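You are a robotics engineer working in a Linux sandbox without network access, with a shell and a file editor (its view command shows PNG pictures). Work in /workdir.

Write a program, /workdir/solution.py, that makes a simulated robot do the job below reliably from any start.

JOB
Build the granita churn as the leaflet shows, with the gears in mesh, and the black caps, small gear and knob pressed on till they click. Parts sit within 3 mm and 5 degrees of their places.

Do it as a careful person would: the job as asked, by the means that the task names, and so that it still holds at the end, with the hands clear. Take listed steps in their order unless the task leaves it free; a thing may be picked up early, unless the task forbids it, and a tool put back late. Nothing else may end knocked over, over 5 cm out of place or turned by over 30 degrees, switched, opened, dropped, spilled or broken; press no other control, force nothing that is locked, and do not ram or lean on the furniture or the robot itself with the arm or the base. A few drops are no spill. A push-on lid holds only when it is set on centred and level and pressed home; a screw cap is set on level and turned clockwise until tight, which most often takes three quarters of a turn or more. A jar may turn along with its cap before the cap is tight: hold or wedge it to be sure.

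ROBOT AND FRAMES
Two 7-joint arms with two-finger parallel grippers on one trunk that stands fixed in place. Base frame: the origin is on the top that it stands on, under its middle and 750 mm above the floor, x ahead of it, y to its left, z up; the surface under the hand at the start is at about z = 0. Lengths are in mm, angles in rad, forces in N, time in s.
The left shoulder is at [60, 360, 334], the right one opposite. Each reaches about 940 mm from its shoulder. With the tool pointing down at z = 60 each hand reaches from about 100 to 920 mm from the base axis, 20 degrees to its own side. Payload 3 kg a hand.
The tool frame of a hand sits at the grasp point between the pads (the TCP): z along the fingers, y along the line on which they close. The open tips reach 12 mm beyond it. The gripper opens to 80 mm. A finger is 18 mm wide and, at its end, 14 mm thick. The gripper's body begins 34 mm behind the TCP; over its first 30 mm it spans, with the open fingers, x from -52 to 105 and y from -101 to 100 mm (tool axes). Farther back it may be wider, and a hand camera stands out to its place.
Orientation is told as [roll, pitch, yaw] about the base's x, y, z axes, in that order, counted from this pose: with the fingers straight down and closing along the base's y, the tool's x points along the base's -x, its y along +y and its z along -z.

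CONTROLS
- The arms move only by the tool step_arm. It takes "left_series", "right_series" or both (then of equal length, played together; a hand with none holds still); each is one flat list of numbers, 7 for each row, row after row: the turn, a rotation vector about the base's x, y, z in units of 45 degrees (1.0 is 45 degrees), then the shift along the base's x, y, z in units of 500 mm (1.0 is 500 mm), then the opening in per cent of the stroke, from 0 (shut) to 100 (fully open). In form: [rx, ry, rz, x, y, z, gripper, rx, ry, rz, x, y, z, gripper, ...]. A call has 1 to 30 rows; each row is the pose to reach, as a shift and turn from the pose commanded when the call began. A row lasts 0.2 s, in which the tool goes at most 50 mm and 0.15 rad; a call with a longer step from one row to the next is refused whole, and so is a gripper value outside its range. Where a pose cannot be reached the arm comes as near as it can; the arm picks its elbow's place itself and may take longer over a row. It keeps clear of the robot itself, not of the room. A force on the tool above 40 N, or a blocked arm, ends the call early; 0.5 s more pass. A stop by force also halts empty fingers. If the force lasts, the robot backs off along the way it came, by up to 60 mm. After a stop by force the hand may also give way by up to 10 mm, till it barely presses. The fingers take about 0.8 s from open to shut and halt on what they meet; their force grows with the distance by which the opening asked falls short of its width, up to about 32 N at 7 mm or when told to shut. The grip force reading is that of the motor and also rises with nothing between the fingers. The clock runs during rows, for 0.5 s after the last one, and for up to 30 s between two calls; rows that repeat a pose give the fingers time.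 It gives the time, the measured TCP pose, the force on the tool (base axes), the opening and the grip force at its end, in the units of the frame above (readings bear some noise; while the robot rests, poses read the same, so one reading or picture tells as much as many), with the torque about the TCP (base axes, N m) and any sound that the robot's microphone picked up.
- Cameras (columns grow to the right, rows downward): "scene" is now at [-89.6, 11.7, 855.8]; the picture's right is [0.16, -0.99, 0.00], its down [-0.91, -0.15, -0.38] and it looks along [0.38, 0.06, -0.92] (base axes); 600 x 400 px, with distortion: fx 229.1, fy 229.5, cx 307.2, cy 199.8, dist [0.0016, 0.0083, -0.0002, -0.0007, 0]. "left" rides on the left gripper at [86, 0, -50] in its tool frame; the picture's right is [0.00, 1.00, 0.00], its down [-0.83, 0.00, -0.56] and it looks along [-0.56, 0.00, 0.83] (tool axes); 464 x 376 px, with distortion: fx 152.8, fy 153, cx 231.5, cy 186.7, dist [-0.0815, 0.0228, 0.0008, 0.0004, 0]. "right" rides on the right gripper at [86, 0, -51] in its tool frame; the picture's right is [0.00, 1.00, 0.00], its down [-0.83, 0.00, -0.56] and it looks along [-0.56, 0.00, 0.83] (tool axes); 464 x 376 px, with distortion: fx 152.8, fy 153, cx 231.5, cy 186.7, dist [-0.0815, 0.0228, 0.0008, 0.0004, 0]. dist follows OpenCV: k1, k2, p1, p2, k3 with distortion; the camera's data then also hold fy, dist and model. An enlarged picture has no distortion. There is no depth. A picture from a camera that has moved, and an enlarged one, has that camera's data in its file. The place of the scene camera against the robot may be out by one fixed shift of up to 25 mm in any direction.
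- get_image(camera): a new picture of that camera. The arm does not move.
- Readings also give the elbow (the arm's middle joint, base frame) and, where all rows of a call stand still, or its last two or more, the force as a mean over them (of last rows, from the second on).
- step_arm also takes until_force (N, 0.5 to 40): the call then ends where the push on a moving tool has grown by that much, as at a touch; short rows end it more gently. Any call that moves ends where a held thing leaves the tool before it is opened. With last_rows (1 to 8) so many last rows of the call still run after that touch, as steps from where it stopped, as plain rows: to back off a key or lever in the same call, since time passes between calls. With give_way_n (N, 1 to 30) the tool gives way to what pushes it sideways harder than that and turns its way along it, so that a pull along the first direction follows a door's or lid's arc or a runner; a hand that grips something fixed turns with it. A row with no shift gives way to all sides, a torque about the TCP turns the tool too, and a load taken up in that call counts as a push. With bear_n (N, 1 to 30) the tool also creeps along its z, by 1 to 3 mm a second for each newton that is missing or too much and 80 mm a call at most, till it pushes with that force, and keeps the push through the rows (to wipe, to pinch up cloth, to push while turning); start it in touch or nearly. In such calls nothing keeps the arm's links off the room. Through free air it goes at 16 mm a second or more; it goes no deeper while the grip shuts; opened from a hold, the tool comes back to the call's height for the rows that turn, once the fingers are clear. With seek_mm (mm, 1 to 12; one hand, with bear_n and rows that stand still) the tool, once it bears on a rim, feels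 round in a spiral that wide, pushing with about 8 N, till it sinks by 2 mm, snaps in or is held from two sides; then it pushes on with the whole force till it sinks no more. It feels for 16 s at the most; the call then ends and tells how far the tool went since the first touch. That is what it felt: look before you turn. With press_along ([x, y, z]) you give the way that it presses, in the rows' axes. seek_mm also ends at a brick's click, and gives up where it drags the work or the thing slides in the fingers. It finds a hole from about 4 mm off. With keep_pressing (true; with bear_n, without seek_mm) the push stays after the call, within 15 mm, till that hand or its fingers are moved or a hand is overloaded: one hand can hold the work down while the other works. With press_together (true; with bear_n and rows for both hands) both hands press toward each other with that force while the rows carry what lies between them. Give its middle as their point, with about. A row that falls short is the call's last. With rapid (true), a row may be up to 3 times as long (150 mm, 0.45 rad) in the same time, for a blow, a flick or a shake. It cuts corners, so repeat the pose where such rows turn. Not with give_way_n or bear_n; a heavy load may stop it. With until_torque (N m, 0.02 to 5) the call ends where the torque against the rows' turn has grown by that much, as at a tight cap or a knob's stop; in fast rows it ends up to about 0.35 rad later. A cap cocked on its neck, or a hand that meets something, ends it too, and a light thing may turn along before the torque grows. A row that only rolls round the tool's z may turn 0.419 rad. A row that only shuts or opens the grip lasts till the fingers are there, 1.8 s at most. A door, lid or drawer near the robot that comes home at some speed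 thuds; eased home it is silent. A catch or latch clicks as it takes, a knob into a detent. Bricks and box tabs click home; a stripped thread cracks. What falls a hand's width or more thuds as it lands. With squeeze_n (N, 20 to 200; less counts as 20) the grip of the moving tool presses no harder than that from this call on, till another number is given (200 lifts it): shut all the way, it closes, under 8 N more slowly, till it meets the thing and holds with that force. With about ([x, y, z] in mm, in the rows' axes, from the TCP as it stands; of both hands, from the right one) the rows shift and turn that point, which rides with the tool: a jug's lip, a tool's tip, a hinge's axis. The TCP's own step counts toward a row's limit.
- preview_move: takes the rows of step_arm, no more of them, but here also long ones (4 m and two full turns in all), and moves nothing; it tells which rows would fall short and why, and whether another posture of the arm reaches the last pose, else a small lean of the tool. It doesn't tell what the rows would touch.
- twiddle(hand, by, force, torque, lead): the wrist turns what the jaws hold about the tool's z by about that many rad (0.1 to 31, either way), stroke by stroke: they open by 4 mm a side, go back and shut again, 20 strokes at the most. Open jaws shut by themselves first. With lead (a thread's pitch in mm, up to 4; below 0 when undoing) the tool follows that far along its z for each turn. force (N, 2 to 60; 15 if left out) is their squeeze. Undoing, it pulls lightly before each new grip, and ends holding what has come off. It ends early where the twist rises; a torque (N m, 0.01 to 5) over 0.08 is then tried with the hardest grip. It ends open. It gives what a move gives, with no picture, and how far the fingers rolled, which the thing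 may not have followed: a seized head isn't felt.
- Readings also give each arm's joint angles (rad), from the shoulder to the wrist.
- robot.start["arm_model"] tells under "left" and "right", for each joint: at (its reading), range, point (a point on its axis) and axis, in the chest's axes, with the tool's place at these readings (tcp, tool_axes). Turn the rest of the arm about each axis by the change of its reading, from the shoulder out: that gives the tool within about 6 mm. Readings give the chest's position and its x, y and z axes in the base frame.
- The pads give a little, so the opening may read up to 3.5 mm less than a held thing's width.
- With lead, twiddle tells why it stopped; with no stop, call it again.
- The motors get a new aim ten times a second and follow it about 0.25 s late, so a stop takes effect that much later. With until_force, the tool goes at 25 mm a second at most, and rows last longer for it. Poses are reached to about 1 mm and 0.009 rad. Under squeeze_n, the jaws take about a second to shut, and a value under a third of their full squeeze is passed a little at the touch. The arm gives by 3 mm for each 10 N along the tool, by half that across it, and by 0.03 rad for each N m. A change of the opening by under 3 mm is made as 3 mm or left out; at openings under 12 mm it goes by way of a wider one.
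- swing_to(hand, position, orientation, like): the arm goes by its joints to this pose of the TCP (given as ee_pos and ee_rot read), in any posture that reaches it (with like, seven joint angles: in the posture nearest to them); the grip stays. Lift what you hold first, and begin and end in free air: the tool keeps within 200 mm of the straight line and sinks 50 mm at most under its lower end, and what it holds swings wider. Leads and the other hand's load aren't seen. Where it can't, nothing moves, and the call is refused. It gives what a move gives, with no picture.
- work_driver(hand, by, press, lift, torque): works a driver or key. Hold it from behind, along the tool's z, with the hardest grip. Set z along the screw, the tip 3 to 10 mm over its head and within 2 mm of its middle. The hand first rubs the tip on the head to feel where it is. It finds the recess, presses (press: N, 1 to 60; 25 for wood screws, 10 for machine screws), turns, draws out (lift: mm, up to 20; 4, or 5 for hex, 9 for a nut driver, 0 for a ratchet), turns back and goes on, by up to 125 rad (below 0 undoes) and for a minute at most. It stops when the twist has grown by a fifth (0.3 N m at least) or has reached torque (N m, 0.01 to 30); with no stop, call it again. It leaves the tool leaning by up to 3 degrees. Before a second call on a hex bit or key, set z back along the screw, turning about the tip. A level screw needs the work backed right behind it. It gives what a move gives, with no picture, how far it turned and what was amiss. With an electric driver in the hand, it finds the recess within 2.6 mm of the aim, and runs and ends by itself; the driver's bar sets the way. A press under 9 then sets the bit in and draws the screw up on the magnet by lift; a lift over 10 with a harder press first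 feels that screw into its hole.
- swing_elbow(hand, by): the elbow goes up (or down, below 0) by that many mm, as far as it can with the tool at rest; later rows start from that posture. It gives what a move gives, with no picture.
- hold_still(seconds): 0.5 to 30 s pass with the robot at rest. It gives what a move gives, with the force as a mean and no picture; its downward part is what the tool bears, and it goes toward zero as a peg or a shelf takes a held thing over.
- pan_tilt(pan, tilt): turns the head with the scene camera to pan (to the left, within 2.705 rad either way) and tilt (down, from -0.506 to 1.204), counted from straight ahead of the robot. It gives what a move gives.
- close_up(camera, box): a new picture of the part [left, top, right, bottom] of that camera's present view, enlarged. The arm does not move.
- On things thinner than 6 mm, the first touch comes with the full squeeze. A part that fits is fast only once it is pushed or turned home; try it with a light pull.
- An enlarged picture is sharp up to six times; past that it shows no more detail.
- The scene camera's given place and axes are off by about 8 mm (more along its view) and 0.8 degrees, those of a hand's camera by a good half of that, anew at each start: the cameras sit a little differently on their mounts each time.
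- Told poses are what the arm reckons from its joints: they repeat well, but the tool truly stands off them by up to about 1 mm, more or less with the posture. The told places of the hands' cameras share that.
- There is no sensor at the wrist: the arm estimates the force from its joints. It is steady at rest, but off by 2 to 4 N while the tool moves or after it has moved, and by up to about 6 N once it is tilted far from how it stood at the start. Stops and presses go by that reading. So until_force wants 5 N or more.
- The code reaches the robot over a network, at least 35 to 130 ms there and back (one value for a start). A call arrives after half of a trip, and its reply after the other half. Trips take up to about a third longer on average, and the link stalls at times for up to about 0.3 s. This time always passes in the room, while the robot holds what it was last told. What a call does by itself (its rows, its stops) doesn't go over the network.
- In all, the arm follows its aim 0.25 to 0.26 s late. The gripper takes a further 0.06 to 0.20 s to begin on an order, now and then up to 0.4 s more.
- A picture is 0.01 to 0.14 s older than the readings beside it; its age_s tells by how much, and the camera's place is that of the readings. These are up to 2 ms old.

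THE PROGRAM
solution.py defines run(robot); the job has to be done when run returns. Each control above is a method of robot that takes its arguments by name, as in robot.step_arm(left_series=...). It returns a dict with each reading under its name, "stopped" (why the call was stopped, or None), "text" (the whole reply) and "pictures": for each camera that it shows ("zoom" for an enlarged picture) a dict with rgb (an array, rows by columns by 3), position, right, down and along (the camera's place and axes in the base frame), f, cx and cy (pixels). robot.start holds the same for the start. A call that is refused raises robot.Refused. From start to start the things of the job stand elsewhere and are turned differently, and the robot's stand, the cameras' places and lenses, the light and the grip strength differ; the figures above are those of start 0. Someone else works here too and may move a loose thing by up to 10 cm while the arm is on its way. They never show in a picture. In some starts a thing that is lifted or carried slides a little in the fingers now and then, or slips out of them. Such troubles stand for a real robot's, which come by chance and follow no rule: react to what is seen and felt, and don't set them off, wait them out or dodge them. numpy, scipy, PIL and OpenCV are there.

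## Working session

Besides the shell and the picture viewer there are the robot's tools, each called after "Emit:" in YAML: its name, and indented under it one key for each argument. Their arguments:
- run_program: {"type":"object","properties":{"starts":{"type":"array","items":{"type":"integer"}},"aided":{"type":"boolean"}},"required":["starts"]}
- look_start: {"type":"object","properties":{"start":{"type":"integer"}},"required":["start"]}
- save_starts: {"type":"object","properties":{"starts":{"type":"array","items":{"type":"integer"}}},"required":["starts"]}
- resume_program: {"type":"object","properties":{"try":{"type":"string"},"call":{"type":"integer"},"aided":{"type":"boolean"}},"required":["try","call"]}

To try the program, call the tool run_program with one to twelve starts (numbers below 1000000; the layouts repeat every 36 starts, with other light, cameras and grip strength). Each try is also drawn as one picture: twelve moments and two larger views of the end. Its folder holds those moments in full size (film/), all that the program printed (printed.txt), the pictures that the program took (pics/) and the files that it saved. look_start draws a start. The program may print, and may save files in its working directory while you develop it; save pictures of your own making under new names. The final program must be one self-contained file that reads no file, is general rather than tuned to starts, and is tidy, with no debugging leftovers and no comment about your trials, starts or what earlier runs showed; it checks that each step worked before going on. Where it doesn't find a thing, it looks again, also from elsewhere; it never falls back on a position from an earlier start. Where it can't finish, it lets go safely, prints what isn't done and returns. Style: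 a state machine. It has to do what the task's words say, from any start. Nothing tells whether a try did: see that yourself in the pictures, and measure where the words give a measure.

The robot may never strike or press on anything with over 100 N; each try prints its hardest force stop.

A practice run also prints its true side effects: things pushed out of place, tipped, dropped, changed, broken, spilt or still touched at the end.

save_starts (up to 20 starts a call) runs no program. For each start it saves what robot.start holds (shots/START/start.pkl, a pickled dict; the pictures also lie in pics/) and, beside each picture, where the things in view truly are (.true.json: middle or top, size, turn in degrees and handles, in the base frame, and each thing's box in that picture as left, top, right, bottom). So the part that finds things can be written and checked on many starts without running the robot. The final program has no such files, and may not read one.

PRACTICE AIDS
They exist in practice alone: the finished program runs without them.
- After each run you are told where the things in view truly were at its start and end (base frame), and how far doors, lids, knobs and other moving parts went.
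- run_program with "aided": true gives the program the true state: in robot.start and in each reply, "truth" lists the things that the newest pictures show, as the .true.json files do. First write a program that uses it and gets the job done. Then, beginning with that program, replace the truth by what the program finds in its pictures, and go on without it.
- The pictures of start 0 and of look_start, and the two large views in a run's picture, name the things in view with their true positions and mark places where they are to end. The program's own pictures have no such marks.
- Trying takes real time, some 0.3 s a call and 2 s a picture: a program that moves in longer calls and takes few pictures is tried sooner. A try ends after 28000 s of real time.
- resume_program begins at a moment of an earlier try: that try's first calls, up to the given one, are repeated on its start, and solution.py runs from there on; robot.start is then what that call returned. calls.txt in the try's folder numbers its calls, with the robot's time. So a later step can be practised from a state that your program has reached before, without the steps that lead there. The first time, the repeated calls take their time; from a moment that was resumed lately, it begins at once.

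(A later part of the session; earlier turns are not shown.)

```bash
cd /workdir && sed -n 520,780p src/i_churn.py
```

```text
    def close_fingers(self, pose):
        """Goes down around the part and grips it."""
        self.hand.move(raised(pose, 5), pace=6, until_force=TOUCH + 1)
        self.hand.move(pose, pace=3)
        self.hand.grip(0)
        if abs(self.hand.gap - self.plan.grasp.width) > 2.5:
            raise Lost(f'the fingers did not close on the {self.part.kind.name} as they should')

    def close_on(self, pose):
        """Grips the part and notes how it lies in the fingers."""
        part, hand = self.part, self.hand
        self.close_fingers(pose)
        part.local = part.local if part.holder else part.spot @ turn(Z * self.plan.grasp.skew) @ part.rest.pose
        view = self.look(hand, part, 10)
        x, _, z = carry(inverse(view.tool), origin(pose))
        nod = rotvec_between(view.tool, pose) @ pose[:3, 1]
        part.holder, part.local = hand, shift(x, 0, z) @ turn(Y * nod) @ inverse(pose) @ part.pose
        seen, self.clarity = self.fit_load(view, part.local)
        self.bias = inverse(seen) @ part.local
        hand.take_on(carry(part.local, part.shape.skin))
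        self.clicks = hand.clicks

    def carry(self):
        self.back_off()
        self.sight_load()
        self.go_to(self.plan.bring)
        return self.set_down if on_bench(self.part.kind, self.plan.target) else self.insert

    def route(self):
        """Plans anew for the part in the hand: to its seat or, after repeated trouble, to a free spot."""
        part, plan, hand = self.part, self.plan, self.hand
        room, load = self.room(hand), carry(part.local, part.shape.skin[::8])
        offers = [self.seats, self.stopovers] if self.setbacks % 3 else [self.stopovers, self.seats]
        for offer in offers + [self.turnovers, functools.partial(self.turnovers, index=2)]:
            targets = offer(part)
            places = self.allowed(hand, priced(room, targets, inverse(part.local), plan.grasp.width + RELEASE))
            bring = targets and best_way(room, hand.arm, places, hand.gap, load, HARD, *self.heights(targets))
            if bring:
                self.adopt(plan._replace(bring=bring, target=targets[bring.end][1]))
                return self.carry
        raise Trouble(f'there is nowhere to take the {part.kind.name}')

    def set_down(self):
        part, hand = self.part, self.hand
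        self.sight_load()
        pose = self.plan.target @ inverse(part.local)
        hand.move(raised(pose, NEAR))
        if hand.slide(-Z * (NEAR - 5), pace=5, until_force=TOUCH):
            hand.slide(-Z * min(7, hand.clearance - 0.6), pace=1.2, until_force=5)
        rest = min(part.kind.rests, key=lambda each: norm(each.pose[2, :3] - self.plan.target[2, :3]))
        part.lay(rest, self.plan.target @ inverse(rest.pose))
        self.let_go()
        self.setbacks += 1
        return self.choose

    # ------------------------------------------------------------ states: building it in

    def insert(self):
        """Brings the part over its seat, looking at both on the way down."""
        part, step, hand = self.part, self.step, self.hand
        for height in (step.lead + 14, step.lead + 2.5):
            self.sight_load()
            self.sight_seat()
            over = raised(self.seat() @ self.aim, height) @ inverse(part.local)
            hand.align(over, carry(part.local, part.shape.skin[::10]))
        self.retreat = over[2, 3] + 8, self.retreat[1]
        return self.lower

    def lower(self):
        """Lowers the part till it bears, and feels for the way on wherever it catches."""
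        hand, catches = self.hand, 0
        while self.height() > 4:
            before = self.height()
            way, pace = (12, 1.5) if before > self.step.lead - 4 or catches else (before - 3, 4)
            if not hand.slide(-Z * min(way, before - 2), pace=pace, until_force=TOUCH) and self.height() > before - 1:
                self.sight_load()
                if self.height() < max(4, self.step.lead - 60):
                    break
                catches += 1
                if catches > 4:
                    raise Trouble(f'the {self.part.kind.name} did not go in')
                self.work_free(catches)
        return self.press

    def work_free(self, catches):
        """Twists the large gear into mesh; feels in a spiral for any other hole."""
        hand, down = self.hand, [0, 0, -1]
        if self.part.kind is LARGE_GEAR and self.height() < GEAR_THICKNESS + 1 and catches % 2:
            twists = np.outer(np.sin(np.arange(1, 17) * PI / 8), (0, 0, 0, 0, 0, 0.12))
            hand.rows(twists, bear_n=6, press_along=down, about=(origin(self.part.pose) - origin(hand.pose)).tolist())
        else:
            hand.rows(np.zeros((3, 6)), bear_n=12, seek_mm=3, press_along=down)

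    def press(self):
        for push in (16, 23) if self.step.clicks else (10,):
            if self.hand.clicks == self.clicks:
                self.hand.slide(-Z * (max(self.height(), 0) + 3 + 0.4 * push), pace=1.2, until_force=push)
        return self.centre if self.part.kind is LID else self.release

    def centre(self):
        """Draws the can and the paddle onto the stand's axis by the lid, so that the bridge will go on."""
        off = origin(self.stand.pose) - origin(self.part.pose)
        self.hand.align(shift(*off[:2], 0.6) @ self.hand.pose, np.zeros((1, 3)))
        for part in self.built[-2:]:
            part.local = shift(*-origin(part.local)[:2]) @ part.local
        return self.release

    def release(self):
        self.part.attach(self.stand, self.seat() @ self.aim)
        self.let_go()
        return self.check

    def check(self):
        """Looks whether the part sits as it should."""
        part, hand = self.part, self.hand
        hand.grip(Hand.STROKE)
        if not self.sight_built():
            raise Lost(f'the {part.kind.name} is not on its seat')
        if self.height() > 2.5 or self.step.clicks and hand.clicks == self.clicks:
            self.setbacks += 1
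            return self.push_home if self.step.clicks and self.height() < 5 else self.retake
        self.built.append(part)
        self.setbacks, self.barred, self.clues, self.leads, self.decoys = 0, [], [], [], []
        return self.choose

    def retake(self):
        """Takes hold of a part that sits too high, to lower it again."""
        hand, pose = self.hand, self.part.spot @ turn(-Z * self.plan.grasp.skew) @ self.plan.grasp.pose
        self.go_to(self.plan.bring)
        hand.grip(opening_for(self.plan.grasp))
        hand.move(raised(pose, NEAR))
        self.retreat = pose[2, 3] + self.step.lead + 10, self.retreat[1]
        self.close_on(pose)
        return self.lower

    def push_home(self):
        """Presses on the top of a part that has not clicked, with the fingers shut."""
        part, hand = self.part, self.hand
        top = part.skin[:, 2].max()
        room, ends = self.room(hand, without=part), [tool_at(*origin(part.pose)[:2], top + 11.7, yaw) for yaw in spins(0)]
        way = best_way(room, hand.arm, priced(room, [(0.0, end) for end in ends], np.eye(4), 0), 0, np.zeros((1, 3)),
                       HARD, rise=70)
        if not way:
            raise Trouble(f'there is no way to press on the {part.kind.name}')
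        self.go_to(way)
        hand.grip(0)
        hand.move(raised(way.poses[-1], 5), pace=10)
        hand.slide(-Z * 24, pace=1.2, until_force=30)
        self.back_off()
        if hand.clicks == self.clicks and self.height() < 1.2:
            self.clicks = -1
        return self.check

    # ------------------------------------------------------------ states: trouble and the end

    def recover(self):
        """Gets the hand back into free air and decides where to take up the job again."""
        if self.close_views or not self.stand:
            return self.survey
        if self.failed in (self.trim_margins, self.route):
            self.barred = []
        if self.failed in (self.grasp, self.tug):
            self.barred.append((self.hand.name, self.plan.fetch.poses[-1]))
        if not self.plan or self.part not in self.parts:
            return self.choose
        part, hand = self.part, self.hand
        if part in self.built:
            if self.retreat:
                self.let_go()
            return self.seek_stand if self.failed == self.tug else self.choose
        if hand.held_gap:
            self.back_off()
            return self.seek_stand if isinstance(self.trouble, StandMoved) else self.route
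        slipped, missed = part.holder is hand, isinstance(self.trouble, Lost)
        if slipped and self.failed in (self.insert, self.lower, self.press):
            return self.release
        if slipped or missed:
            self.clues = [origin(part.pose)] + [origin(self.plan.part_pose)] * slipped
            self.parts.remove(part)
        self.let_go()
        return self.seek_stand if isinstance(self.trouble, StandMoved) else self.resume

    def resume(self):
        """Takes up the job again by what has become of the part."""
        if self.part not in self.parts:
            return self.seek
        if self.part.holder is self.hand:
            return self.route
        return self.choose if self.part.holder is None or self.part in self.built else self.check

    def seek(self):
        """Looks for a missing part: around where it was last seen, then all over the bench."""
        kind = self.step.kind
        if self.clues:
            views = self.views_over(self.clues.pop(0) * (1, 1, 0), 170, 300)
        else:
            self.setbacks, self.decoys = self.setbacks + 3, self.decoys[-6:]
            views = [hand.look(BELOW_FINGERS) for hand in self.hands for _ in self.tour(hand, self.setbacks)]
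        leads = [Part(kind, rest, spot) for mark, rest, spot in candidates(kind.rests, views, 3) if mark > LIKELY]
        self.leads = [lead for lead in leads if self.is_new(lead)]
        return self.inspect

    def inspect(self):
        """Takes a close look at the likeliest lead, to tell whether it is the part and which way up it lies."""
        kind = self.step.kind
        leads = [lead for lead in self.leads if all(norm(origin(lead.spot) - decoy) > 20 for decoy in self.decoys)]
        if not leads:
            return self.seek
        near, skin = origin(leads[0].spot), leads[0].skin
        mark, rest, spot = identify(kind, self.views_over(skin[::10], 25, skin[:, 2].max() + 130), near)
        if mark < SURE or not self.is_new(part := Part(kind, rest, spot)):
            self.decoys.append(near)
            self.setbacks += 1
            self.leads = leads[1:] if len(self.decoys) % 2 else []
            return self.inspect
        self.parts.append(part)
        self.clutter = apart_from([part], self.clutter)
        return self.choose

    def seek_stand(self):
        """Finds the stand again after it has been moved."""
        stand = self.stand
        views = self.views_over(origin(stand.pose), 220, 380)
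        found = [spot for mark, _, spot in candidates(STAND.rests, views, 0) if mark > 0.2
                 and norm(origin(spot) - origin(stand.pose)) < 160]
        if found:
            stand.local = found[0] @ turn(Z * PI * (found[0][:3, 0] @ stand.pose[:3, 0] < 0))
        self.sight_stand(views)
        return self.resume

    def give_up(self):
        """Puts down what is held, clears the hands away and tells what is left to do."""
        for last_step in (self.put_away, *(functools.partial(self.park, hand) for hand in self.hands)):
            try:
                last_step()
            except (Trouble, self.robot.Refused) as trouble:
                print(f'give_up: {trouble}')
        print('Not done:', ', '.join(step.kind.name for step in STEPS[len(self.built):]) or 'parking the hands')

    def put_away(self):
        if self.plan and self.hand.held_gap:
            self.back_off()
            self.adopt(self.plan._replace(bring=self.plan.fetch, target=self.plan.part_pose))
            self.go_to(self.plan.bring)
            self.set_down()
        elif self.plan:
            self.let_go()

    def finish(self):
        for hand in self.hands:
            self.park(hand)
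        print('The churn is built.')


def run(robot):
    Churn(robot).run()
```

```bash
cd /workdir && cat src/g_kit.py src/h_survey.py
```

```text
# ---------------------------------------------------------------- how the parts lie, are held and go together

CELL = 3.0
BENCH = np.stack(np.meshgrid(np.arange(-20, 790, CELL), np.arange(-1000, 790, CELL), indexing='ij'), -1)
PAD = np.array([(x, 0, z) for x in np.linspace(-9, 9, 19) for z in np.linspace(-7, 11.7, 19)])
LEANS = ((0.0, 0.0), (0.2, 0.5), (-0.2, 0.6), (0.4, 1.0), (-0.4, 1.2), (0.6, 1.8))
FINE = (0.0, PI / 36, -PI / 36)
EASY, HARD = 5.5, 30.0  # bounds on the cost of a plan; a grasp that costs more will only do for a tug

# The closing fingers turn the part on the bench by `skew`.
Grasp = collections.namedtuple('Grasp', 'pose width cost skew', defaults=[0.0])


def pinches(width, tip, top, headings, leans=LEANS, x=0.0, y=0.0, cost=0.0, beyond=0.0):
    """Grasps with the fingertips at the height `tip`, and the pads, as far as they lie below `top`, around (x, y).

    That point lies `beyond` mm farther out toward the tips of a leaning hand.
    """
    grasps = []
    for heading, (lean, lean_cost) in itertools.product(headings, leans):
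        pose = tool_at(0, 0, 0, heading, lean)
        pad, ahead = carry(pose, PAD), unit(pose[:3, 2] * (1, 1, 0))
        z = max(tip - pad[:, 2].min(), 2.5 - carry(pose, hand_corners(0)[8:])[:, 2].min())
        touching = pad[pad[:, 2] + z < top]
        if len(touching) > 12:
            middle = touching.mean(0) + beyond * ahead
            if np.sum(np.abs((touching - middle) @ ahead + 2 * (cost > HARD)) < 0.5) >= 3:
                grasps.append(Grasp(shift(x - middle[0], y - middle[1], z) @ pose, width, cost + lean_cost))
    return grasps


def reaches(width, tip, top, headings, cost=0.0):
    """Grasps with the hand leaning far over, for things that lie close to the robot."""
    leans = ((-0.55, 2.0), (0.8, 2.2), (0.88, 2.4), (0.95, 2.6), (-0.62, 2.8))
    return [grasp for beyond in (0, 3, 5.5, 8, 10.5) for grasp in pinches(
        width, tip, top, headings, leans, cost=cost + beyond ** 2 / 12 + HARD * (beyond > 4), beyond=beyond)]


def askew(grasps):
    """The grasps, and the same with the hand turned so that it has to swing the part round as it closes."""
    return grasps + [Grasp(turn(Z * skew) @ grasp.pose, grasp.width, grasp.cost + 3 + 4 * abs(skew), skew)
                     for grasp in grasps for skew in (0.3, -0.3, 0.65, -0.65)]


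def slants(width, x, z, y=0.0, cost=0.0):
    """Grasps at a point by a hand that leans toward +x; leaning the other way, it turns that side of the part up."""
    leans = ((0, PI / 4, 0.0), (0, 0.62, 0.3), (0, 0.95, 0.3), (PI, -PI / 4, 0.3), (PI, -0.62, 0.5))
    return [Grasp(tool_at(x, y, z, heading, lean), width, cost + extra) for heading, lean, extra in leans]


def lifts(width, tip, top, x=0.0, headings=(0, PI)):
    """Grasps that only serve to bring a fallen part to a better place."""
    return pinches(width, tip, top, headings, LEANS[:5], x, cost=EASY)


def spins(period):
    """The turns after which a thing is the same again; a period of 0 stands for a round thing."""
    return np.arange(0, 2 * PI - 0.01, period or PI / 12)


class Rest:
    """A way in which a part lies on the bench; `pose` is the part's pose in a frame on the bench below it.

    It is looked for at the height `level`. It is the same again after a turn by `period`,
    and nearly the same after one by `alike`.
    """

    def __init__(self, shape, level, period, grasps, alike=None, pose=np.eye(4)):
        self.shape, self.level, self.pose = shape.moved(pose), level, pose
        self.period, self.alike = period, alike or period
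        self.grasps = sorted(grasps, key=lambda grasp: grasp.cost)
        self.radius = norm(self.shape.skin[:, :2]).max()

    def stencil(self):
        """Weights, a millimetre apart, that respond to the paint as it shows from straight above."""
        reach = np.arange(-np.ceil(self.radius) - 21, np.ceil(self.radius) + 22)
        points = np.stack(np.meshgrid(reach, reach, [0], indexing='ij'), -1).reshape(-1, 3)
        inside = np.concatenate([self.shape.shows_paint(chunk, Z * 1e5) for chunk in np.array_split(points, 20)])
        apart = ndimage.distance_transform_edt(~inside.reshape(len(reach), -1))
        inside, around = apart < 1.5, (apart > 6) & (apart < 20)
        return (inside / inside.sum() - 0.9 * around / around.sum()).astype(np.float32)

    def response(self, share, yaw):
        size = len(self.stencil)
        cells = 2 * int(size / CELL / 2) + 1
        warp = cv2.getRotationMatrix2D((size // 2, size // 2), np.degrees(yaw), 1 / CELL)
        warp[:, 2] += cells // 2 - size // 2
        weights = cv2.warpAffine(cv2.GaussianBlur(self.stencil, (0, 0), CELL / 2), warp, (cells, cells))
        return cv2.filter2D(share, -1, weights * CELL ** 2, borderType=cv2.BORDER_REPLICATE)


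# Built in, a part is the same again after a turn by `period`. It is laid out in the first of its `rests`;
# after a fall it may be in another one.
Kind = collections.namedtuple('Kind', 'name shape period rests')


def upright(name, shape, level, period, grasps, alike=None):
    return Kind(name, shape, period, [Rest(shape, level, period, grasps, alike)])


def add_side(kind, height, grasps, spin=0.0, alike=PI, shape=None):
    """Lets a part lie with its axis at `height` and its top toward +x."""
    pose = shift(-kind.shape.skin[:, 2].max() / 2, 0, height) @ turn(Y * PI / 2) @ turn(Z * spin)
    kind.rests.append(Rest(shape or kind.shape, 1.5 * height, 2 * PI, grasps, alike, pose))


def add_upside_down(kind, grasps, spin=0.0):
    top = kind.shape.skin[:, 2].max()
    kind.rests.append(Rest(kind.shape, top, kind.period, grasps, pose=shift(z=top) @ turn(Y * PI) @ turn(Z * spin)))


def knob_kind():
    """The knob lies on its side: a hand that leans one way takes it, and leans the other way to set it on."""
    shape, lying = knob_shape(), shift(-16.5, 0, 8.5) @ turn(Y * np.radians(88))
    grasps = (pinches(18, 1.4, 15.6, [0], ((PI / 4, 0.0), (0.65, 0.4), (0.92, 0.6)), x=2.5)
              + askew(pinches(18, 1.4, 15.6, [0, PI], LEANS[:5], cost=EASY) + reaches(18, 1.4, 13, [0, PI], EASY))
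              + pinches(33, 1.4, 15.6, [PI / 2, -PI / 2], LEANS[:5], cost=EASY + 3)
              + reaches(33, 1.4, 13, [PI / 2, -PI / 2], EASY + 3))
    return Kind('knob', shape, 0, [Rest(shape, 9, 2 * PI, grasps, PI, lying)])


STAND = upright('stand', stand_shape(), 80, PI, [])
PACK = upright('chiller pack', pack_shape(), 80, PI,
               askew(pinches(20, 75.8, 92, [0]) + reaches(20, 75.8, 92, [0]))
               + pinches(66, 75.8, 92, [PI / 2], cost=0.2) + pinches(66, 82, 92, [PI / 2], cost=1.7)
               + [grasp for x in (20, -20) for grasp in pinches(20, 75.8, 92, [0], x=x, cost=1.2)]
               + reaches(66, 80, 92, [PI / 2]))
CAN = upright('can', can_shape(), 103, 0,
              pinches(3.6, 78, 105, [0, PI], y=40.6) + pinches(3.6, 95.7, 105, [0, PI], y=40.6, cost=2.5))
PADDLE = upright('paddle', paddle_shape(), 70, PI / 2, pinches(10, 110, 134, np.arange(4) * PI / 8))
LID = upright('lid', lid_shape(), 9, 0,
              pinches(27, 12, 27, [0]) + pinches(27, 17, 27, [0], cost=2.0) + reaches(27, 13, 27, FINE))
BRIDGE = upright('bridge', bridge_shape(), 6, 2 * PI,
                 [grasp for x in (2, 18, -15, 55, -50, 88, -88) for grasp in pinches(
                     30, 1.6, 9, [0, PI], x=x, cost=abs(x - 2) / 15)]
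                 + pinches(7.5, 11.5, 24, np.arange(1, 24) * PI / 12, x=AXLE_X, cost=5.0), PI)
CAP = upright('cap', cap_shape(), 12, 0, pinches(19, 2.2, 16, [0]) + reaches(19, 2.2, 16, FINE))
SMALL_GEAR = upright('small gear', small_gear_shape(), 10, PI / 6,
                     pinches(16.5, 13.2, 20.5, [0, PI / 12]) + reaches(16.5, 13, 20.5, np.arange(4) * PI / 24))
BETWEEN_TEETH = CRANK_TO_TOOTH + PI / 24 + spins(PI / 12)
LARGE_GEAR = upright('large gear', large_gear_shape(), 8, 2 * PI,
                     pinches(50.5, 1.6, 11, BETWEEN_TEETH) + reaches(50.5, 1.6, 11, BETWEEN_TEETH), PI / 12)
KNOB = knob_kind()

add_side(PACK, 10.05, slants(66, 43.6, 16.4) + slants(66, 30, 16.4, cost=0.5) + slants(66, 30, 20, cost=1.5)
         + lifts(66, 1.6, 17) + lifts(66, 1.6, 17, 30) + lifts(66, 1.6, 17, -30), PI / 2, shape=striped_pack_shape())
add_side(PACK, 33.05, slants(20, 43.6, 48) + slants(20, 32, 54, cost=0.5) + lifts(20, 46, 63), shape=striped_pack_shape())
add_side(CAN, 42, slants(4.5, 47, 45, 40.3) + slants(4.5, 47, 45, -40.3))
add_side(PADDLE, 27.4, slants(10, 48, 29) + lifts(10, 15, 33, 20), PI / 4, 2 * PI)
add_side(CAP, 10, slants(19, 8, 16.4) + slants(19, 11, 20, cost=1.0) + lifts(19, 1.6, 18)
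         + lifts(18, 1.6, 17, headings=(PI / 2, -PI / 2)), alike=PI / 2)
add_upside_down(CAP, slants(19, 10, 20) + lifts(19, 2.2, 16, headings=[0]))
add_side(SMALL_GEAR, 13.3, slants(16.5, 16.5, 16.4) + lifts(26.4, 1.6, 20, -5), PI / 12)
add_upside_down(SMALL_GEAR, slants(26.4, 6.7, 20) + lifts(26.4, 9, 22, headings=[0]), PI / 12)

# The leaflet's steps. A part goes to the place `at` on its `base`, at the height `z` and the turn `yaw`
# in the stand's frame. It first meets something `lead` mm above that.
Step = collections.namedtuple('Step', 'kind base at z yaw lead clicks')
STEPS = (
    [Step(PACK, STAND, carry(pose, -Y * SLOT_Y)[:2], FLOOR_Z, yaw_of(pose), 73, False) for pose in QUARTERS]
    + [Step(CAN, STAND, (0, 0), FLOOR_Z, 0, 94, False),
       Step(PADDLE, STAND, (0, 0), 16, 0, 101, False),
       Step(LID, PADDLE, (0, 0), 110, 0, 55, False),
       Step(BRIDGE, STAND, (0, 0), BRIDGE_Z, 0, 25, False)]
    + [Step(CAP, STAND, (side * POST_X, 0), 150, 0, 14, True) for side in (1, -1)]
    + [Step(SMALL_GEAR, BRIDGE, (0, 0), 150.8, np.radians(11.4), 15, True),
       Step(LARGE_GEAR, BRIDGE, (AXLE_X, 0), 151, -PI / 2, 16, False),
       Step(KNOB, LARGE_GEAR, (CRANK_RADIUS, 0), 163.3, 0, 14, True)])


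class Part:
    """A part of the kit. Its pose is told in the frame of its `holder`: the bench (None), a hand or the stand."""

    def __init__(self, kind, rest, spot):
        self.kind, self.shape = kind, kind.shape
        self.lay(rest, spot)

    def lay(self, rest, spot):
        self.rest, self.holder, self.local = rest, None, spot @ rest.pose

    def attach(self, holder, pose):
        self.holder, self.local = holder, inverse(holder.pose) @ pose

    @property
    def pose(self):
        return self.local if self.holder is None else self.holder.pose @ self.local

    @property
    def spot(self):
        return self.pose @ inverse(self.rest.pose)

    @property
    def skin(self):
        return carry(self.pose, self.shape.skin)


# ---------------------------------------------------------------- choosing a grasp and the ways to and from it

# The poses of a way lead from free air down to the `end`-th of the poses that were on offer.
Way = collections.namedtuple('Way', 'cost poses lift posture end')
NEAR, RELEASE = 35.0, 9.0
DRIFTS = ((0, 0.0), (70, 0.0), (70, 0.9), (70, -0.9), (130, 0.0), (110, 1.5), (110, -1.5))  # how far, and which way round


def opening_for(grasp):
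    return min(Hand.STROKE, (grasp.width + 18 * abs(np.sin(grasp.skew))) / np.cos(grasp.skew) + 12)


def tightness(room):
    return 2.5 * np.exp(-room / 7) if room > 1.5 else np.inf


def on_bench(kind, pose):
    return carry(pose, kind.shape.skin)[:, 2].min() < FLOOR_Z / 2


def priced(room, targets, hold, gap):
    """The (cost, tool pose) pairs for holding a part at each of the `targets` (cost, pose)."""
    return [(cost + tightness(room.around_hand(pose @ hold, gap)), pose @ hold) for cost, pose in targets]


def between(start, end, count):
    return [shift(*(origin(end) - origin(start)) * share) @ start for share in np.linspace(0, 1, count)]


def passable(room, near, hover, gap, load):
    """Whether the hand and its load have room between two poses close to the robot."""
    poses = between(near, hover, 7)
    passed = np.vstack([carry(pose, load) for pose in poses[2:]])
    slanting = norm(origin(hover)[:2] - origin(near)[:2]) > 1
    return (room.around_trunk(passed) > 4 and (not slanting or room.around_points(passed).min() > 3)
            and all(room.around_hand(pose, gap) > 1.5 for pose in poses))


def best_way(room, arm, ends, gap, load, bound, plumbs=(NEAR, 22.0), rise=130.0):
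    """The cheapest way down to one of the `ends` (cost, tool pose), with `load` (points) in the hand on part of it.

    Its last stretch, as long as one of the `plumbs`, is plumb. Close to the robot it may come in on a slant.
    """
    best = None
    for index, (cost, end) in sorted(enumerate(ends), key=lambda each: each[1][0]):
        if cost >= bound:
            break
        outward = np.r_[min(origin(end)[:2] - np.vstack([(0, 0), room.trunk.axes]), key=norm), 0]
        close = norm(outward) < 300
        least = close and room.best_posture(arm, [end], bound - cost)
        for (drift, aside), lift in itertools.product(DRIFTS, plumbs) if least else [(DRIFTS[0], plumbs[0])] * (not close):
            extra = cost + drift / 300 + abs(aside) / 2 + (plumbs[0] - lift) / 15
            if close and extra + least[0] >= bound:
                continue
            near, hover = raised(end, lift), shift(*carry(turn(Z * aside), drift * unit(outward)) + Z * rise) @ end
            found = ((not close or passable(room, near, hover, gap, load))
                     and room.best_posture(arm, between(hover, near, 2 + close) + [end], bound - extra))
            if found:
                bound = extra + found[0]
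                best = Way(bound, [hover, near, end], lift, found[1], index)
    return best


# ---------------------------------------------------------------- finding the parts on the bench

def paint_map(views, paint, level):
    """For each cell of the bench, the share of the views that show the paint at that height over it."""
    points = np.concatenate([BENCH, np.full(BENCH.shape[:2] + (1,), level)], -1)
    total, count = np.zeros((2,) + BENCH.shape[:2], np.float32)
    for view in views:
        pixels = view.project(points)
        seen = view.contains(pixels)
        total[seen] += sample(view.likeness(paint), pixels[seen])
        count += seen
    return total / (count + 0.5)


def proposals(rest, views, count):
    """The likeliest poses of a part, judged by its paint alone."""
    share = paint_map(views, rest.shape.paint, rest.level)
    yaws = np.arange(0, rest.alike, 0.2 if rest.radius < 60 else 0.1) if rest.alike > 1 else [0.0]
    scores = np.array([rest.response(share, yaw) for yaw in yaws])
    best, poses = scores.max(0), []
    while len(poses) < count and best.max() > 0.08:
        cell = np.unravel_index(best.argmax(), best.shape)
        poses.append(standing(*BENCH[cell], 0, yaws[scores[:, cell[0], cell[1]].argmax()]))
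        best[norm(BENCH - BENCH[cell]) < np.clip(1.3 * rest.radius, 20, 42)] = 0
    return poses


def merit(shape, pose, views):
    """0 to 1: how well the two best views bear a pose out."""
    marks = sorted(support * np.sqrt(max(paint, 0)) * min(1.0, 1.5 * shown)
                   for support, paint, shown in (evidence(shape, pose, view) for view in views))
    return float(np.mean(marks[-2:])) if marks else 0.0


def settle(rest, spot, views, span=8.0, turned=True):
    """Fits a part that lies within `span` of a spot and may be `turned`; returns the true spot and its merit."""
    shape, middle = rest.shape, carry(spot, rest.shape.skin.mean(0))
    views = sorted((view for view in views if view.contains(view.project(middle), 8)),
                   key=lambda view: norm(origin(view.pose) - middle))[:4]
    if not views:
        return spot, 0.0
    freedom = np.array([span, span, 0, 0, 0, min(0.25, 1.2 * span / rest.radius) * (rest.alike > 1)])
    spot = fit(shape, search(shape, spot, views, freedom), views, freedom, (4, 3, 2, 2))[0]
    if turned and 0 < rest.alike < 1 and views[0].pixel_size(middle) < 0.8:
        freedom = np.array([1, 1, 0, 0, 0, rest.alike / 2])
        spot = fit(shape, search(shape, spot, views, freedom, 1.5), views, freedom, (3, 2, 2))[0]
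    yaws = np.arange(0.0, rest.period - 0.01, rest.alike) if rest.period and turned else [0.0]
    spots = [spot @ turn(Z * yaw) for yaw in yaws]
    if len(spots) == 2:
        spots[1] = fit(shape, spots[1], views, freedom, (5, 3, 2, 2))[0]
    merits = [merit(shape, each, views) for each in spots]
    return spots[np.argmax(merits)], max(merits)


def candidates(rests, views, count):
    """The (merit, rest, spot) at which a part may lie in one of the `rests`, the best first."""
    found = [(mark, rest, spot) for rest in rests
             for spot, mark in (settle(rest, guess, views) for guess in proposals(rest, views, count + 4))]
    return sorted(found, key=lambda each: -each[0])


def identify(kind, views, near):
    """The (merit, rest, spot) that best explains close views of a part which lies `near` a point."""
    found = [(0.0, None, None)]
    for rest in kind.rests:
        turns = np.arange(0, rest.alike, 0.4) if rest.alike > 1 and rest.radius < 25 else [0.0]
        for guess in proposals(rest, views, 2):
            if norm(origin(guess) - near) < 10 + rest.radius:
                found += [(mark, rest, spot) for spot, mark in (settle(rest, guess @ turn(Z * yaw), views) for yaw in turns)]
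    return max(found, key=lambda each: each[0])


def overlap(a, b):
    return a.shape.distance(carry(inverse(a.pose), b.skin)).min() < -2


def badge_side(pose, views):
    """Above 0 if the stand's yellow badge shows on the pose's -y side, below 0 if on the other; 0 if unseen."""
    vote = 0.0
    for side, view in itertools.product((1, -1), views):
        points = carry(pose, [(x, -74 * side, 43 + z) for x in (-8, 0, 8) for z in (-8, 0, 8)])
        facing = unit(origin(view.pose) - points[4]) @ pose[:3, 1] * -side
        if facing > 0.15 and view.shows(points).all():
            yellow, teal = (sample(view.likeness(paint), view.project(points)).mean() for paint in (YELLOW, TEAL))
            vote += side * facing * (2 * yellow - teal)
    return vote


# ---------------------------------------------------------------- mapping everything else

def level_warp(view, z):
    """The homography from (x, y) at the height z to the view's pixels."""
    back = inverse(view.pose)
    return view.matrix() @ np.c_[back[:3, :2], back[:3, 2] * z + back[:3, 3]]


def raised_points(view, others):
    """Points that stand off the bench, found by sweeping a level upward till the views agree."""
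    def plain(each):
        tones = each.blurred(0.6) - (each.wood[0], 0, 0)
        return np.where(each.open[..., None], tones, 9).astype(np.float32)

    levels, size = np.arange(0, 300, 4.0), tuple(view.size)
    own, theirs = plain(view), [plain(other) for other in others]
    slopes = [cv2.blur(np.abs(cv2.Sobel(view.blurred(0.8), -1, *way)).sum(2), (5, 5)) for way in ((1, 0), (0, 1))]
    rows, columns = np.nonzero((np.minimum(*slopes) > 0.12) & (view.likeness(WOOD) < 0.5)
                               & ndimage.binary_erosion(view.open, iterations=3))
    costs = []
    for z in levels:
        back, each = np.linalg.inv(level_warp(view, z)), []
        for other, tones in zip(others, theirs):
            warped = cv2.warpPerspective(tones, level_warp(other, z) @ back, size,
                                         flags=cv2.INTER_LINEAR | cv2.WARP_INVERSE_MAP, borderValue=(9, 9, 9))
            change = np.minimum(cv2.transform(cv2.absdiff(warped, own), np.ones((1, 3))), 0.5)
            each.append(cv2.blur(change, (7, 7))[rows, columns])
        costs.append(np.sort(each, 0)[:2].mean(0))
    costs = np.array(costs)
    height, least = levels[costs.argmin(0)], costs.min(0)
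    rival = np.where(np.abs(levels[:, None] - height) > 15, costs, 1).min(0)
    sure = (least < 0.2) & (least < 0.75 * rival) & (height > 10) & (height < levels[-1])
    return view.on_level(np.c_[columns, rows][sure], height[sure, None])


def obstacle_points(views):
    """Points on whatever stands on the bench; each is borne out by two views."""
    clouds = []
    for view in views:
        others = sorted(views, key=lambda other: norm(origin(other.pose) - origin(view.pose)))[1:5]
        clouds.append(thinned(raised_points(view, others), 5.0))
    points = np.vstack(clouds)
    votes = sum(cKDTree(cloud).query_ball_point(points, 10.0, return_length=True) >= 3 for cloud in clouds if len(cloud))
    return thinned(points[votes >= 2], 6.0)


def bench_limits(views):
    """How far the bench was seen to reach ahead and to the left; walls may begin there."""
    wooden = ndimage.binary_opening(paint_map(views, WOOD, 0) > 0.4, iterations=5)
    labels = ndimage.label(wooden)[0]
    return BENCH[labels == np.bincount(labels[wooden]).argmax()].max(0)


def apart_from(parts, points):
    """The points that do not lie over or beside one of the parts."""
    for part in parts:
        sides = ConvexHull(part.skin[:, :2]).equations
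        points = points[(points[:, :2] @ sides[:, :2].T + sides[:, 2]).max(1) > 14]
    return points


def clutter(points, parts):
    """Balls on the things that are not parts of the kit.

    The cameras miss thin upright pieces, so a low thing of some size is taken to be as tall as a pack.
    """
    points = apart_from(parts, points)
    cells = np.round((points[:, :2] - BENCH[0, 0]) / 8).astype(int)
    keep = ((cells >= 0) & (cells < 250)).all(1)
    heights = np.zeros((250, 250))
    np.maximum.at(heights, tuple(cells[keep].T), points[keep, 2])
    labels, count = ndimage.label(ndimage.binary_dilation(heights > 0))
    balls = [np.zeros((0, 3))]
    for label in range(1, count + 1):
        footprint = ndimage.binary_erosion(ndimage.binary_fill_holes(labels == label))
        if footprint.sum() < 12:
            continue
        tall = np.percentile(heights[footprint], 90) > 150
        for cell in np.argwhere(footprint):
            top = heights[tuple(cell)] if tall else max(heights[tuple(cell)], 88)
            balls.append([(*(BENCH[0, 0] + 8 * cell), z) for z in np.arange(top, 0, -10)[:3 if tall else None]])
    return as_balls(np.vstack([each for each in balls if len(each)] or balls), 6.0)
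```

```bash
cd /workdir && cat dev/planfall.py dev/why2.py dev/debug.py dev/off.py dev/lg.sh dev/sub.py
```

```text
from plan import *
seed=int(sys.argv[1]);dice=np.random.default_rng(seed)
for d in sys.argv[2:]:
    done=set()
    def fell(c,out):
        k=c.step.kind
        if len(k.rests)<2 or len(c.built) in done or len(c.loose())!=1: return
        done.add(len(c.built));p=c.loose()[0];at=origin(p.pose);i=dice.integers(1,len(k.rests));room=c.room(c.hands[0],without=p)
        for _ in range(300):
            a=dice.uniform(0,2*PI);p.lay(k.rests[i],standing(*(at[:2]+dice.uniform(30,100)*np.array([np.cos(a),np.sin(a)])),0,a+dice.normal()*.5))
            if room.around_points(p.skin).min()>1: break
        out.append(f'\n   FELL {k.name} r{i} {p6(p.spot)[[0,1,5]].round().astype(int)}')
    c,out,t=whole(sorted(glob.glob(f'/workdir/runs/{d}/ck/*choose*'))[0],fell=fell)
    print(d,f'{t:.0f}s',' | '.join(out).replace('chiller p','p'),flush=True)
from zoom import *
ims=[]
for d in sys.argv[1:]:
  c=load(f'/workdir/dev/hard/{d}.pkl')
  for part in c.loose():
    rooms={h:c.room(h,without=part) for h in c.hands};room=rooms[c.hands[0]];n=0;res=[]
    for g in part.rest.grasps:
        for yaw in spins(part.rest.period):
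            pose=part.spot@turn(Z*yaw)@g.pose;res.append((room.around_hand(pose,opening_for(g)),g,pose))
    res.sort(key=lambda r:-r[0]);print(d,part.kind.name,p6(part.spot).round()[[0,1,5]],'fits',sum(r[0]>1.5 for r in res),'best',round(res[0][0],1),p6(res[0][2]@POINTING_DOWN).round())
    I=zoom(c,part,[res[0][2]],220,1.0);cv2.putText(I,f'{d} {part.kind.name} {res[0][0]:.0f}',(5,20),0,.55,(255,255,255));ims.append(I)
    for r,g,pose in res:
            if r<1.5: break
            for h in c.hands:
                f=rooms[h].best_posture(h.arm,[pose])
                if not f or n>2: continue
                n+=1;out=np.r_[unit(min(origin(pose)[:2]-np.vstack([(0,0),room.trunk.axes]),key=norm)),0];txt='';ld=carry(inverse(pose),part.skin[::8])
                for (dr,a),lift in itertools.product(DRIFTS[:5],(35,22)):
                    near,hov=raised(pose,lift),shift(*carry(turn(Z*a),dr*out)+Z*130)@pose;ps=between(near,hov,7);passed=np.vstack([carry(q,ld) for q in ps[2:]])
                    f2=rooms[h].best_posture(h.arm,between(hov,near,3)+[pose])
                    txt+=f' ({dr},{a},{lift}):t{room.around_trunk(passed):.0f},p{room.around_points(passed).min():.0f},h{min(room.around_hand(q,opening_for(g)) for q in ps):.0f},'+(f'c{f2[0]:.0f}' if f2 else '-')
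                print('  ',h.name[0],f'g{g.cost:.1f} w{g.width:.0f} room {r:.0f} cost {f[0]:.1f}',p6(pose@POINTING_DOWN).round()[3:],txt)
while len(ims)%3: ims.append(0*ims[0])
cv2.imwrite('/tmp/a.png',np.vstack([np.hstack(ims[i:i+3]) for i in range(0,len(ims),3)]))
"""Development wrapper: logs, overlays and checkpoints around the state machine."""
import sys,os,time,glob,pickle,traceback,copy
sys.path.insert(0,'/workdir/dev')
import lib
from lib import *
import ctypes
cv2.setNumThreads(1)
    for _n in ('openblas_set_num_threads','openblas_set_num_threads64_','scipy_openblas_set_num_threads64_','scipy_openblas_set_num_threads'):
        try: getattr(ctypes.CDLL(_l),_n)(1)
        except AttributeError: pass
np.set_printoptions(precision=2,suppress=True,linewidth=200)
STATES='inspect trim_margins make_room tug centre retake resume seek route push_home rise survey find_stand calibrate map_bench choose approach grasp carry insert lower release check press recover give_up finish set_down seek_part seek_stand review redo'.split()
LOG=[];G={'n':0,'clock':0,'state':'','truth':[]}
def log(*a):
    with open('log.txt','a') as f: print(f"{G['clock']:6.1f}",*a,file=f)
def p6(T): return np.r_[origin(T),np.degrees(Rotation.from_matrix(T[:3,:3]).as_euler('xyz'))].round(2)
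def short(t):
    t=str(t or '');i=t.find('; the commanded pose');return (t[:i] if i>0 else t)[:260].replace('the force on the tool changed by as much as was asked','TOUCH')
def true_near(part):
    m=(part.skin.min(0)+part.skin.max(0))/2
    t=[x for x in G['truth'] if 'centre' in x]
    if t:
        x=min(t,key=lambda x:norm(np.array(x['centre'])-m));return f"mine {m.round(1)} true {x['centre']} yaw {x['yaw']} tilt {x['tilt']} z {x['foot_top_z']}"
    return ''
SEEN={}
def track(truth):
    c=G.get('churn');held=c and c.plan and c.hand.held_gap and c.part
    for t in truth:
        if 'centre' not in t: continue
        p=np.array(t['centre']);old=SEEN.setdefault(t['name'],[])
        if held and norm(p-(held.skin.min(0)+held.skin.max(0))/2)<12 and p[2]>held.shape.skin[:,2].max()/2+3:
            e=p-(held.skin.min(0)+held.skin.max(0))/2
            if norm(e)>2.2 or abs(t['tilt']-np.degrees(tilt_of(held.pose)))>2.5: log('     HELD off',t['name'],e.round(1),'tilt',t['tilt'],round(np.degrees(tilt_of(held.pose))))
            continue
        if not any(norm(p-q)<3 for q,_ in old):
            if G['state'] not in('survey',) : log('     NEW',t['name'],t['centre'],t['yaw'],t['tilt'],'was',[q.astype(int).tolist() for q,_ in old][-4:] if len(old)<7 else '')
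            old.append((p,t))
class Proxy:
    def __init__(s,r): s._r=r;s.start=r.start;s.Refused=r.Refused
    def __getattr__(s,name):
        f=getattr(s._r,name)
        def call(**k):
            if time.time()-T0>1500: raise Watchdog()
            try: r=f(**k)
            except s.Refused as e: log('   REFUSED',name,str(e)[:200],np.round(k.get('position',0)),np.round(k.get('like',0),2));raise
            G['n']+=1
            if 'clock' in r: G['clock']=r['clock']
            if r.get('truth') and name in('get_image','close_up'): G['truth']=r['truth'];track(r['truth'])
            if name in('step_arm','swing_to','hold_still'):
                h=k.get('hand') or ('left' if 'left_series' in k else 'right')
                ser=k.get(h+'_series');opt={a:b for a,b in k.items() if a not in(h+'_series','hand','position','orientation','like')}
                extra={a:b for a,b in r.items() if not a.startswith(('left_','right_','chest','head','truth','text','pictures','clock','stopped','left joints allow','right joints allow'))}
                log('  ',name[:5],h[0],(len(ser)//7,(np.array(ser[-4:-1])*500).round(1).tolist(),round(ser[-1]*.8)) if ser else '',opt or '','->',r[h+'_ee_pos'],'F',r[h+'_force'],'gap',r[h+'_finger_gap'],short(r['stopped']),extra or '')
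            elif name=='preview_move' and 'every row' not in r['text']: log('   preview',r['text'][:300])
            return r
        return call
def save(view,items,text):
    os.makedirs('dbg',exist_ok=True)
    cv2.imwrite(f"dbg/{G['clock']:06.1f}_{len(os.listdir('dbg')):03d}_{G['state']}.jpg",overlay(view,items,text=text),[cv2.IMWRITE_JPEG_QUALITY,92])
_fit=lib.fit
def fit_(shape,pose,views,freedom,*a,**k):
    p,s=_fit(shape,pose,views,freedom,*a,**k)
    if sys._getframe(1).f_code.co_name!='settle':
        d=inverse(pose)@p;log('     fit',sys._getframe(1).f_code.co_name,p6(d),round(s,2))
        for v in views[:2]: save(v,[(shape,p)],f"{G['clock']:.0f} {G['state']} {s:.2f}")
    return p,s
lib.fit=fit_
_settle=lib.settle
def settle_(rest,spot,views,span=8.0,turned=True):
    p,m=_settle(rest,spot,views,span,turned)
    if sys._getframe(1).f_code.co_name=='sight_loose':
        log('     settle',p6(inverse(spot)@p)[[0,1,5]],'at',p6(p)[[0,1,5]],round(m,2));save(views[0],[(rest.shape,p)],f"{G['clock']:.0f} {G['state']} {m:.2f}")
    return p,m
lib.settle=settle_
_cand=lib.candidates
def cand_(rests,views,count):
    kind=next(k for k in KINDS.values() if rests[0] is k.rests[0])
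    f=_cand(rests,views,count);log('     cand',kind.name,[(round(float(m),2),kind.rests.index(r),p6(s)[[0,1,5]].round().astype(int).tolist()) for m,r,s in f[:count+2+2*(len(rests)>1)]]);return f
lib.candidates=cand_
_id=lib.identify
def id_(kind,views,near):
    m,r,s=_id(kind,views,near);log('     identify',kind.name,len(views),round(m,2),r and (kind.rests.index(r),p6(s)))
    if r:
        for v in views: save(v,[(r.shape,s)],f"{G['clock']:.0f} id {m:.2f}")
    return m,r,s
lib.identify=id_
KINDS={k.name:k for k in vars(lib).values() if isinstance(k,Kind)}
TRUNK=Trunk([(60,-360,334),(60,360,334)])
class P(pickle.Pickler):
    def persistent_id(s,o):
        if isinstance(o,Proxy): return 'robot'
        if isinstance(o,View): return 'none'
        if isinstance(o,Trunk): return 'trunk'
        if isinstance(o,Kind): return ('kind',o.name)
        if isinstance(o,(Rest,Shape)):
            for k in KINDS.values():
                if o is k.shape: return ('shape',k.name)
                for i,r in enumerate(k.rests):
                    if o is r: return ('rest',k.name,i)
            if isinstance(o,Shape): return 'trunk'
class U(pickle.Unpickler):
    def persistent_load(s,i):
        if i=='robot': return s.robot
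        if i=='none': return None
        if i=='trunk': return TRUNK
        k=KINDS[i[1]];return k if i[0]=='kind' else k.shape if i[0]=='shape' else k.rests[i[2]]
def wrapstate(name):
    f=getattr(Churn,name)
    def g(self):
        G['state']=name;G['churn']=self;t=time.process_time()
        log('STATE',name,len(self.built),self.part.kind.name if self.plan else '','calls',G['n'])
        if name in('choose','insert','lower','check','carry','recover','seek') and self.parts[1:] and not G.get('offline'):
            os.makedirs('ck',exist_ok=True);failed,self.failed=self.failed,self.failed and self.failed.__name__
            with open(f"ck/{G['n']:04d}_{name}.pkl",'wb') as o: P(o).dump((G['n'],G['clock'],name,self))
            self.failed=failed
        if name=='choose' and not G.get('offline') and open('/workdir/dev/mode.txt').read().strip()=='survey': return None
        if name=='map_bench' and not G.get('offline'):
            with open('views.pkl','wb') as o: pickle.dump([[(dict(rgb=v.rgb,f=v.f,cx=v.centre[0],cy=v.centre[1]),v.pose,v.tool,v.wood) for v in vs] for vs in (self.close_views,self.wide_views)]+[SEEN],o)
        try: r=f(self)
        except (Trouble,self.robot.Refused) as e: log('TROUBLE',e);raise
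        if name in('choose','route') and self.plan and r in(self.approach,self.carry):
            pl=self.plan;log('     plan',self.part.kind.name,pl.hand.name,'cost',round(pl.cost,2),'grasp',round(pl.grasp.width),round(pl.grasp.cost,1),'fetch',round(pl.fetch.cost,2),p6(pl.fetch.poses[2]@POINTING_DOWN).round(),'bring',round(pl.bring.cost,2),p6(pl.bring.poses[2]@POINTING_DOWN).round(),'cpu',round(time.process_time()-t,1))
        if name=='calibrate': log('     stand',p6(self.stand.pose),[p6(h.correction) for h in self.hands],'walls',self.walls)
        if name=='check': log('     local',self.part.kind.name,p6(self.part.local),'merit',G.get('merit'),true_near(self.part)[:230])
        if name=='map_bench':
            from data import cloud_pic
            cv2.imwrite('cloud.png',cloud_pic(np.vstack([self.clutter[:,:3]]+[p.skin for p in self.parts])))
            for p in self.parts:
                m=(p.skin.min(0)+p.skin.max(0))/2;d=[(round(norm(m-q)),n) for n,l in SEEN.items() for q,_ in l]
                if d and min(d)[0]>6: log('     MISPLACED',p.kind.name,m.round(),min(d))
            if len(self.parts)<14: log('     MISSING',14-len(self.parts))
        return r
    g.__name__=name;setattr(Churn,name,g)
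_sb=Churn.sight_built
def sb_(self):
    m=_sb(self);G['merit']=round(m,2);return m
Churn.sight_built=sb_
_ec=lib.edge_count
def ec_(*a):
    n=_ec(*a);log('     edges',n);return n
lib.edge_count=ec_
for n in STATES:
    if hasattr(Churn,n): wrapstate(n)
_carry=Churn.carry
def carry_(self):
    drops=G.setdefault('drops',[] if G.get('offline') else open('/workdir/dev/drops.txt').read().strip().split(','))
    if self.part.kind.name in drops and self.hand.pose[2,3]<self.retreat[0]-3:
        drops.remove(self.part.kind.name);hand=self.hand;dice=np.random.default_rng(int(abs(hand.pose[0,3])*1000))
        hand.slide(Z*dice.uniform(45,100),turning=np.r_[dice.normal(size=2)*.09,0]);log('FORCED DROP',self.part.kind.name)
        hand.unload();hand.opening=min(80,self.plan.grasp.width+12);hand.slide(np.r_[dice.normal(size=2)*12,30],pace=15)
        raise Lost('forced drop')
    return _carry(self)
carry_.__name__='carry';Churn.carry=carry_
T0=time.time()
class Watchdog(Exception): pass
def run(robot):
    robot=Proxy(robot);t=time.time()
    try:
        if robot.start.get('clock',1)==0 and 'arm_model' in robot.start: Churn(robot).run()
        else:
            u=U(open(open('/workdir/dev/resume.txt').read().strip(),'rb'));u.robot=robot
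            G['n'],G['clock'],name,c=u.load();print('resumed',G['clock'],robot.start.get('clock'))
            c.failed=c.failed and getattr(c,c.failed)
            first=getattr(c,name);c.rise=first;c.run()
    except Exception: traceback.print_exc(file=sys.stdout,limit=-4)
    import resource;print('real',round(time.time()-t),'cpu',round(time.process_time()),'MB',resource.getrusage(0).ru_maxrss//1024)
import sys,os
sys.path.insert(0,'/workdir/dev')
os.makedirs('/tmp/off',exist_ok=True)
from debug import *
import debug
class Fake:
    start=None
    class Refused(Exception): pass
G['offline']=True
def load(path):
    u=U(open(path,'rb'));u.robot=Proxy(Fake)
    n,clock,name,c=u.load();os.chdir('/tmp/off');return c
#!/bin/bash
# usage: lg.sh RUN [pattern]
grep -E "${2:-plan|local|TROUBLE|preview|TOUCH|REFUSED|stopped|sound|click}" /workdir/runs/$1*/log.txt | sed 's/{.until_force.: /{uf /; s/stopped in row/row/; s/ (left hand)//; s/ (right hand)//; s/   */ /g' | cut -c1-${3:-240}
def sub(path,old,new,count=1):
    path='/workdir/'+path
    s=open(path).read()
    assert old in s,(path,old)
    open(path,'w').write(s.replace(old,new) if count==0 else s.replace(old,new,count))
def between(path,a,b,new):
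    path='/workdir/'+path
    s=open(path).read();i=s.index(a);j=s.index(b,i) if b else len(s)
    open(path,'w').write(s[:i]+new+s[j:])
```

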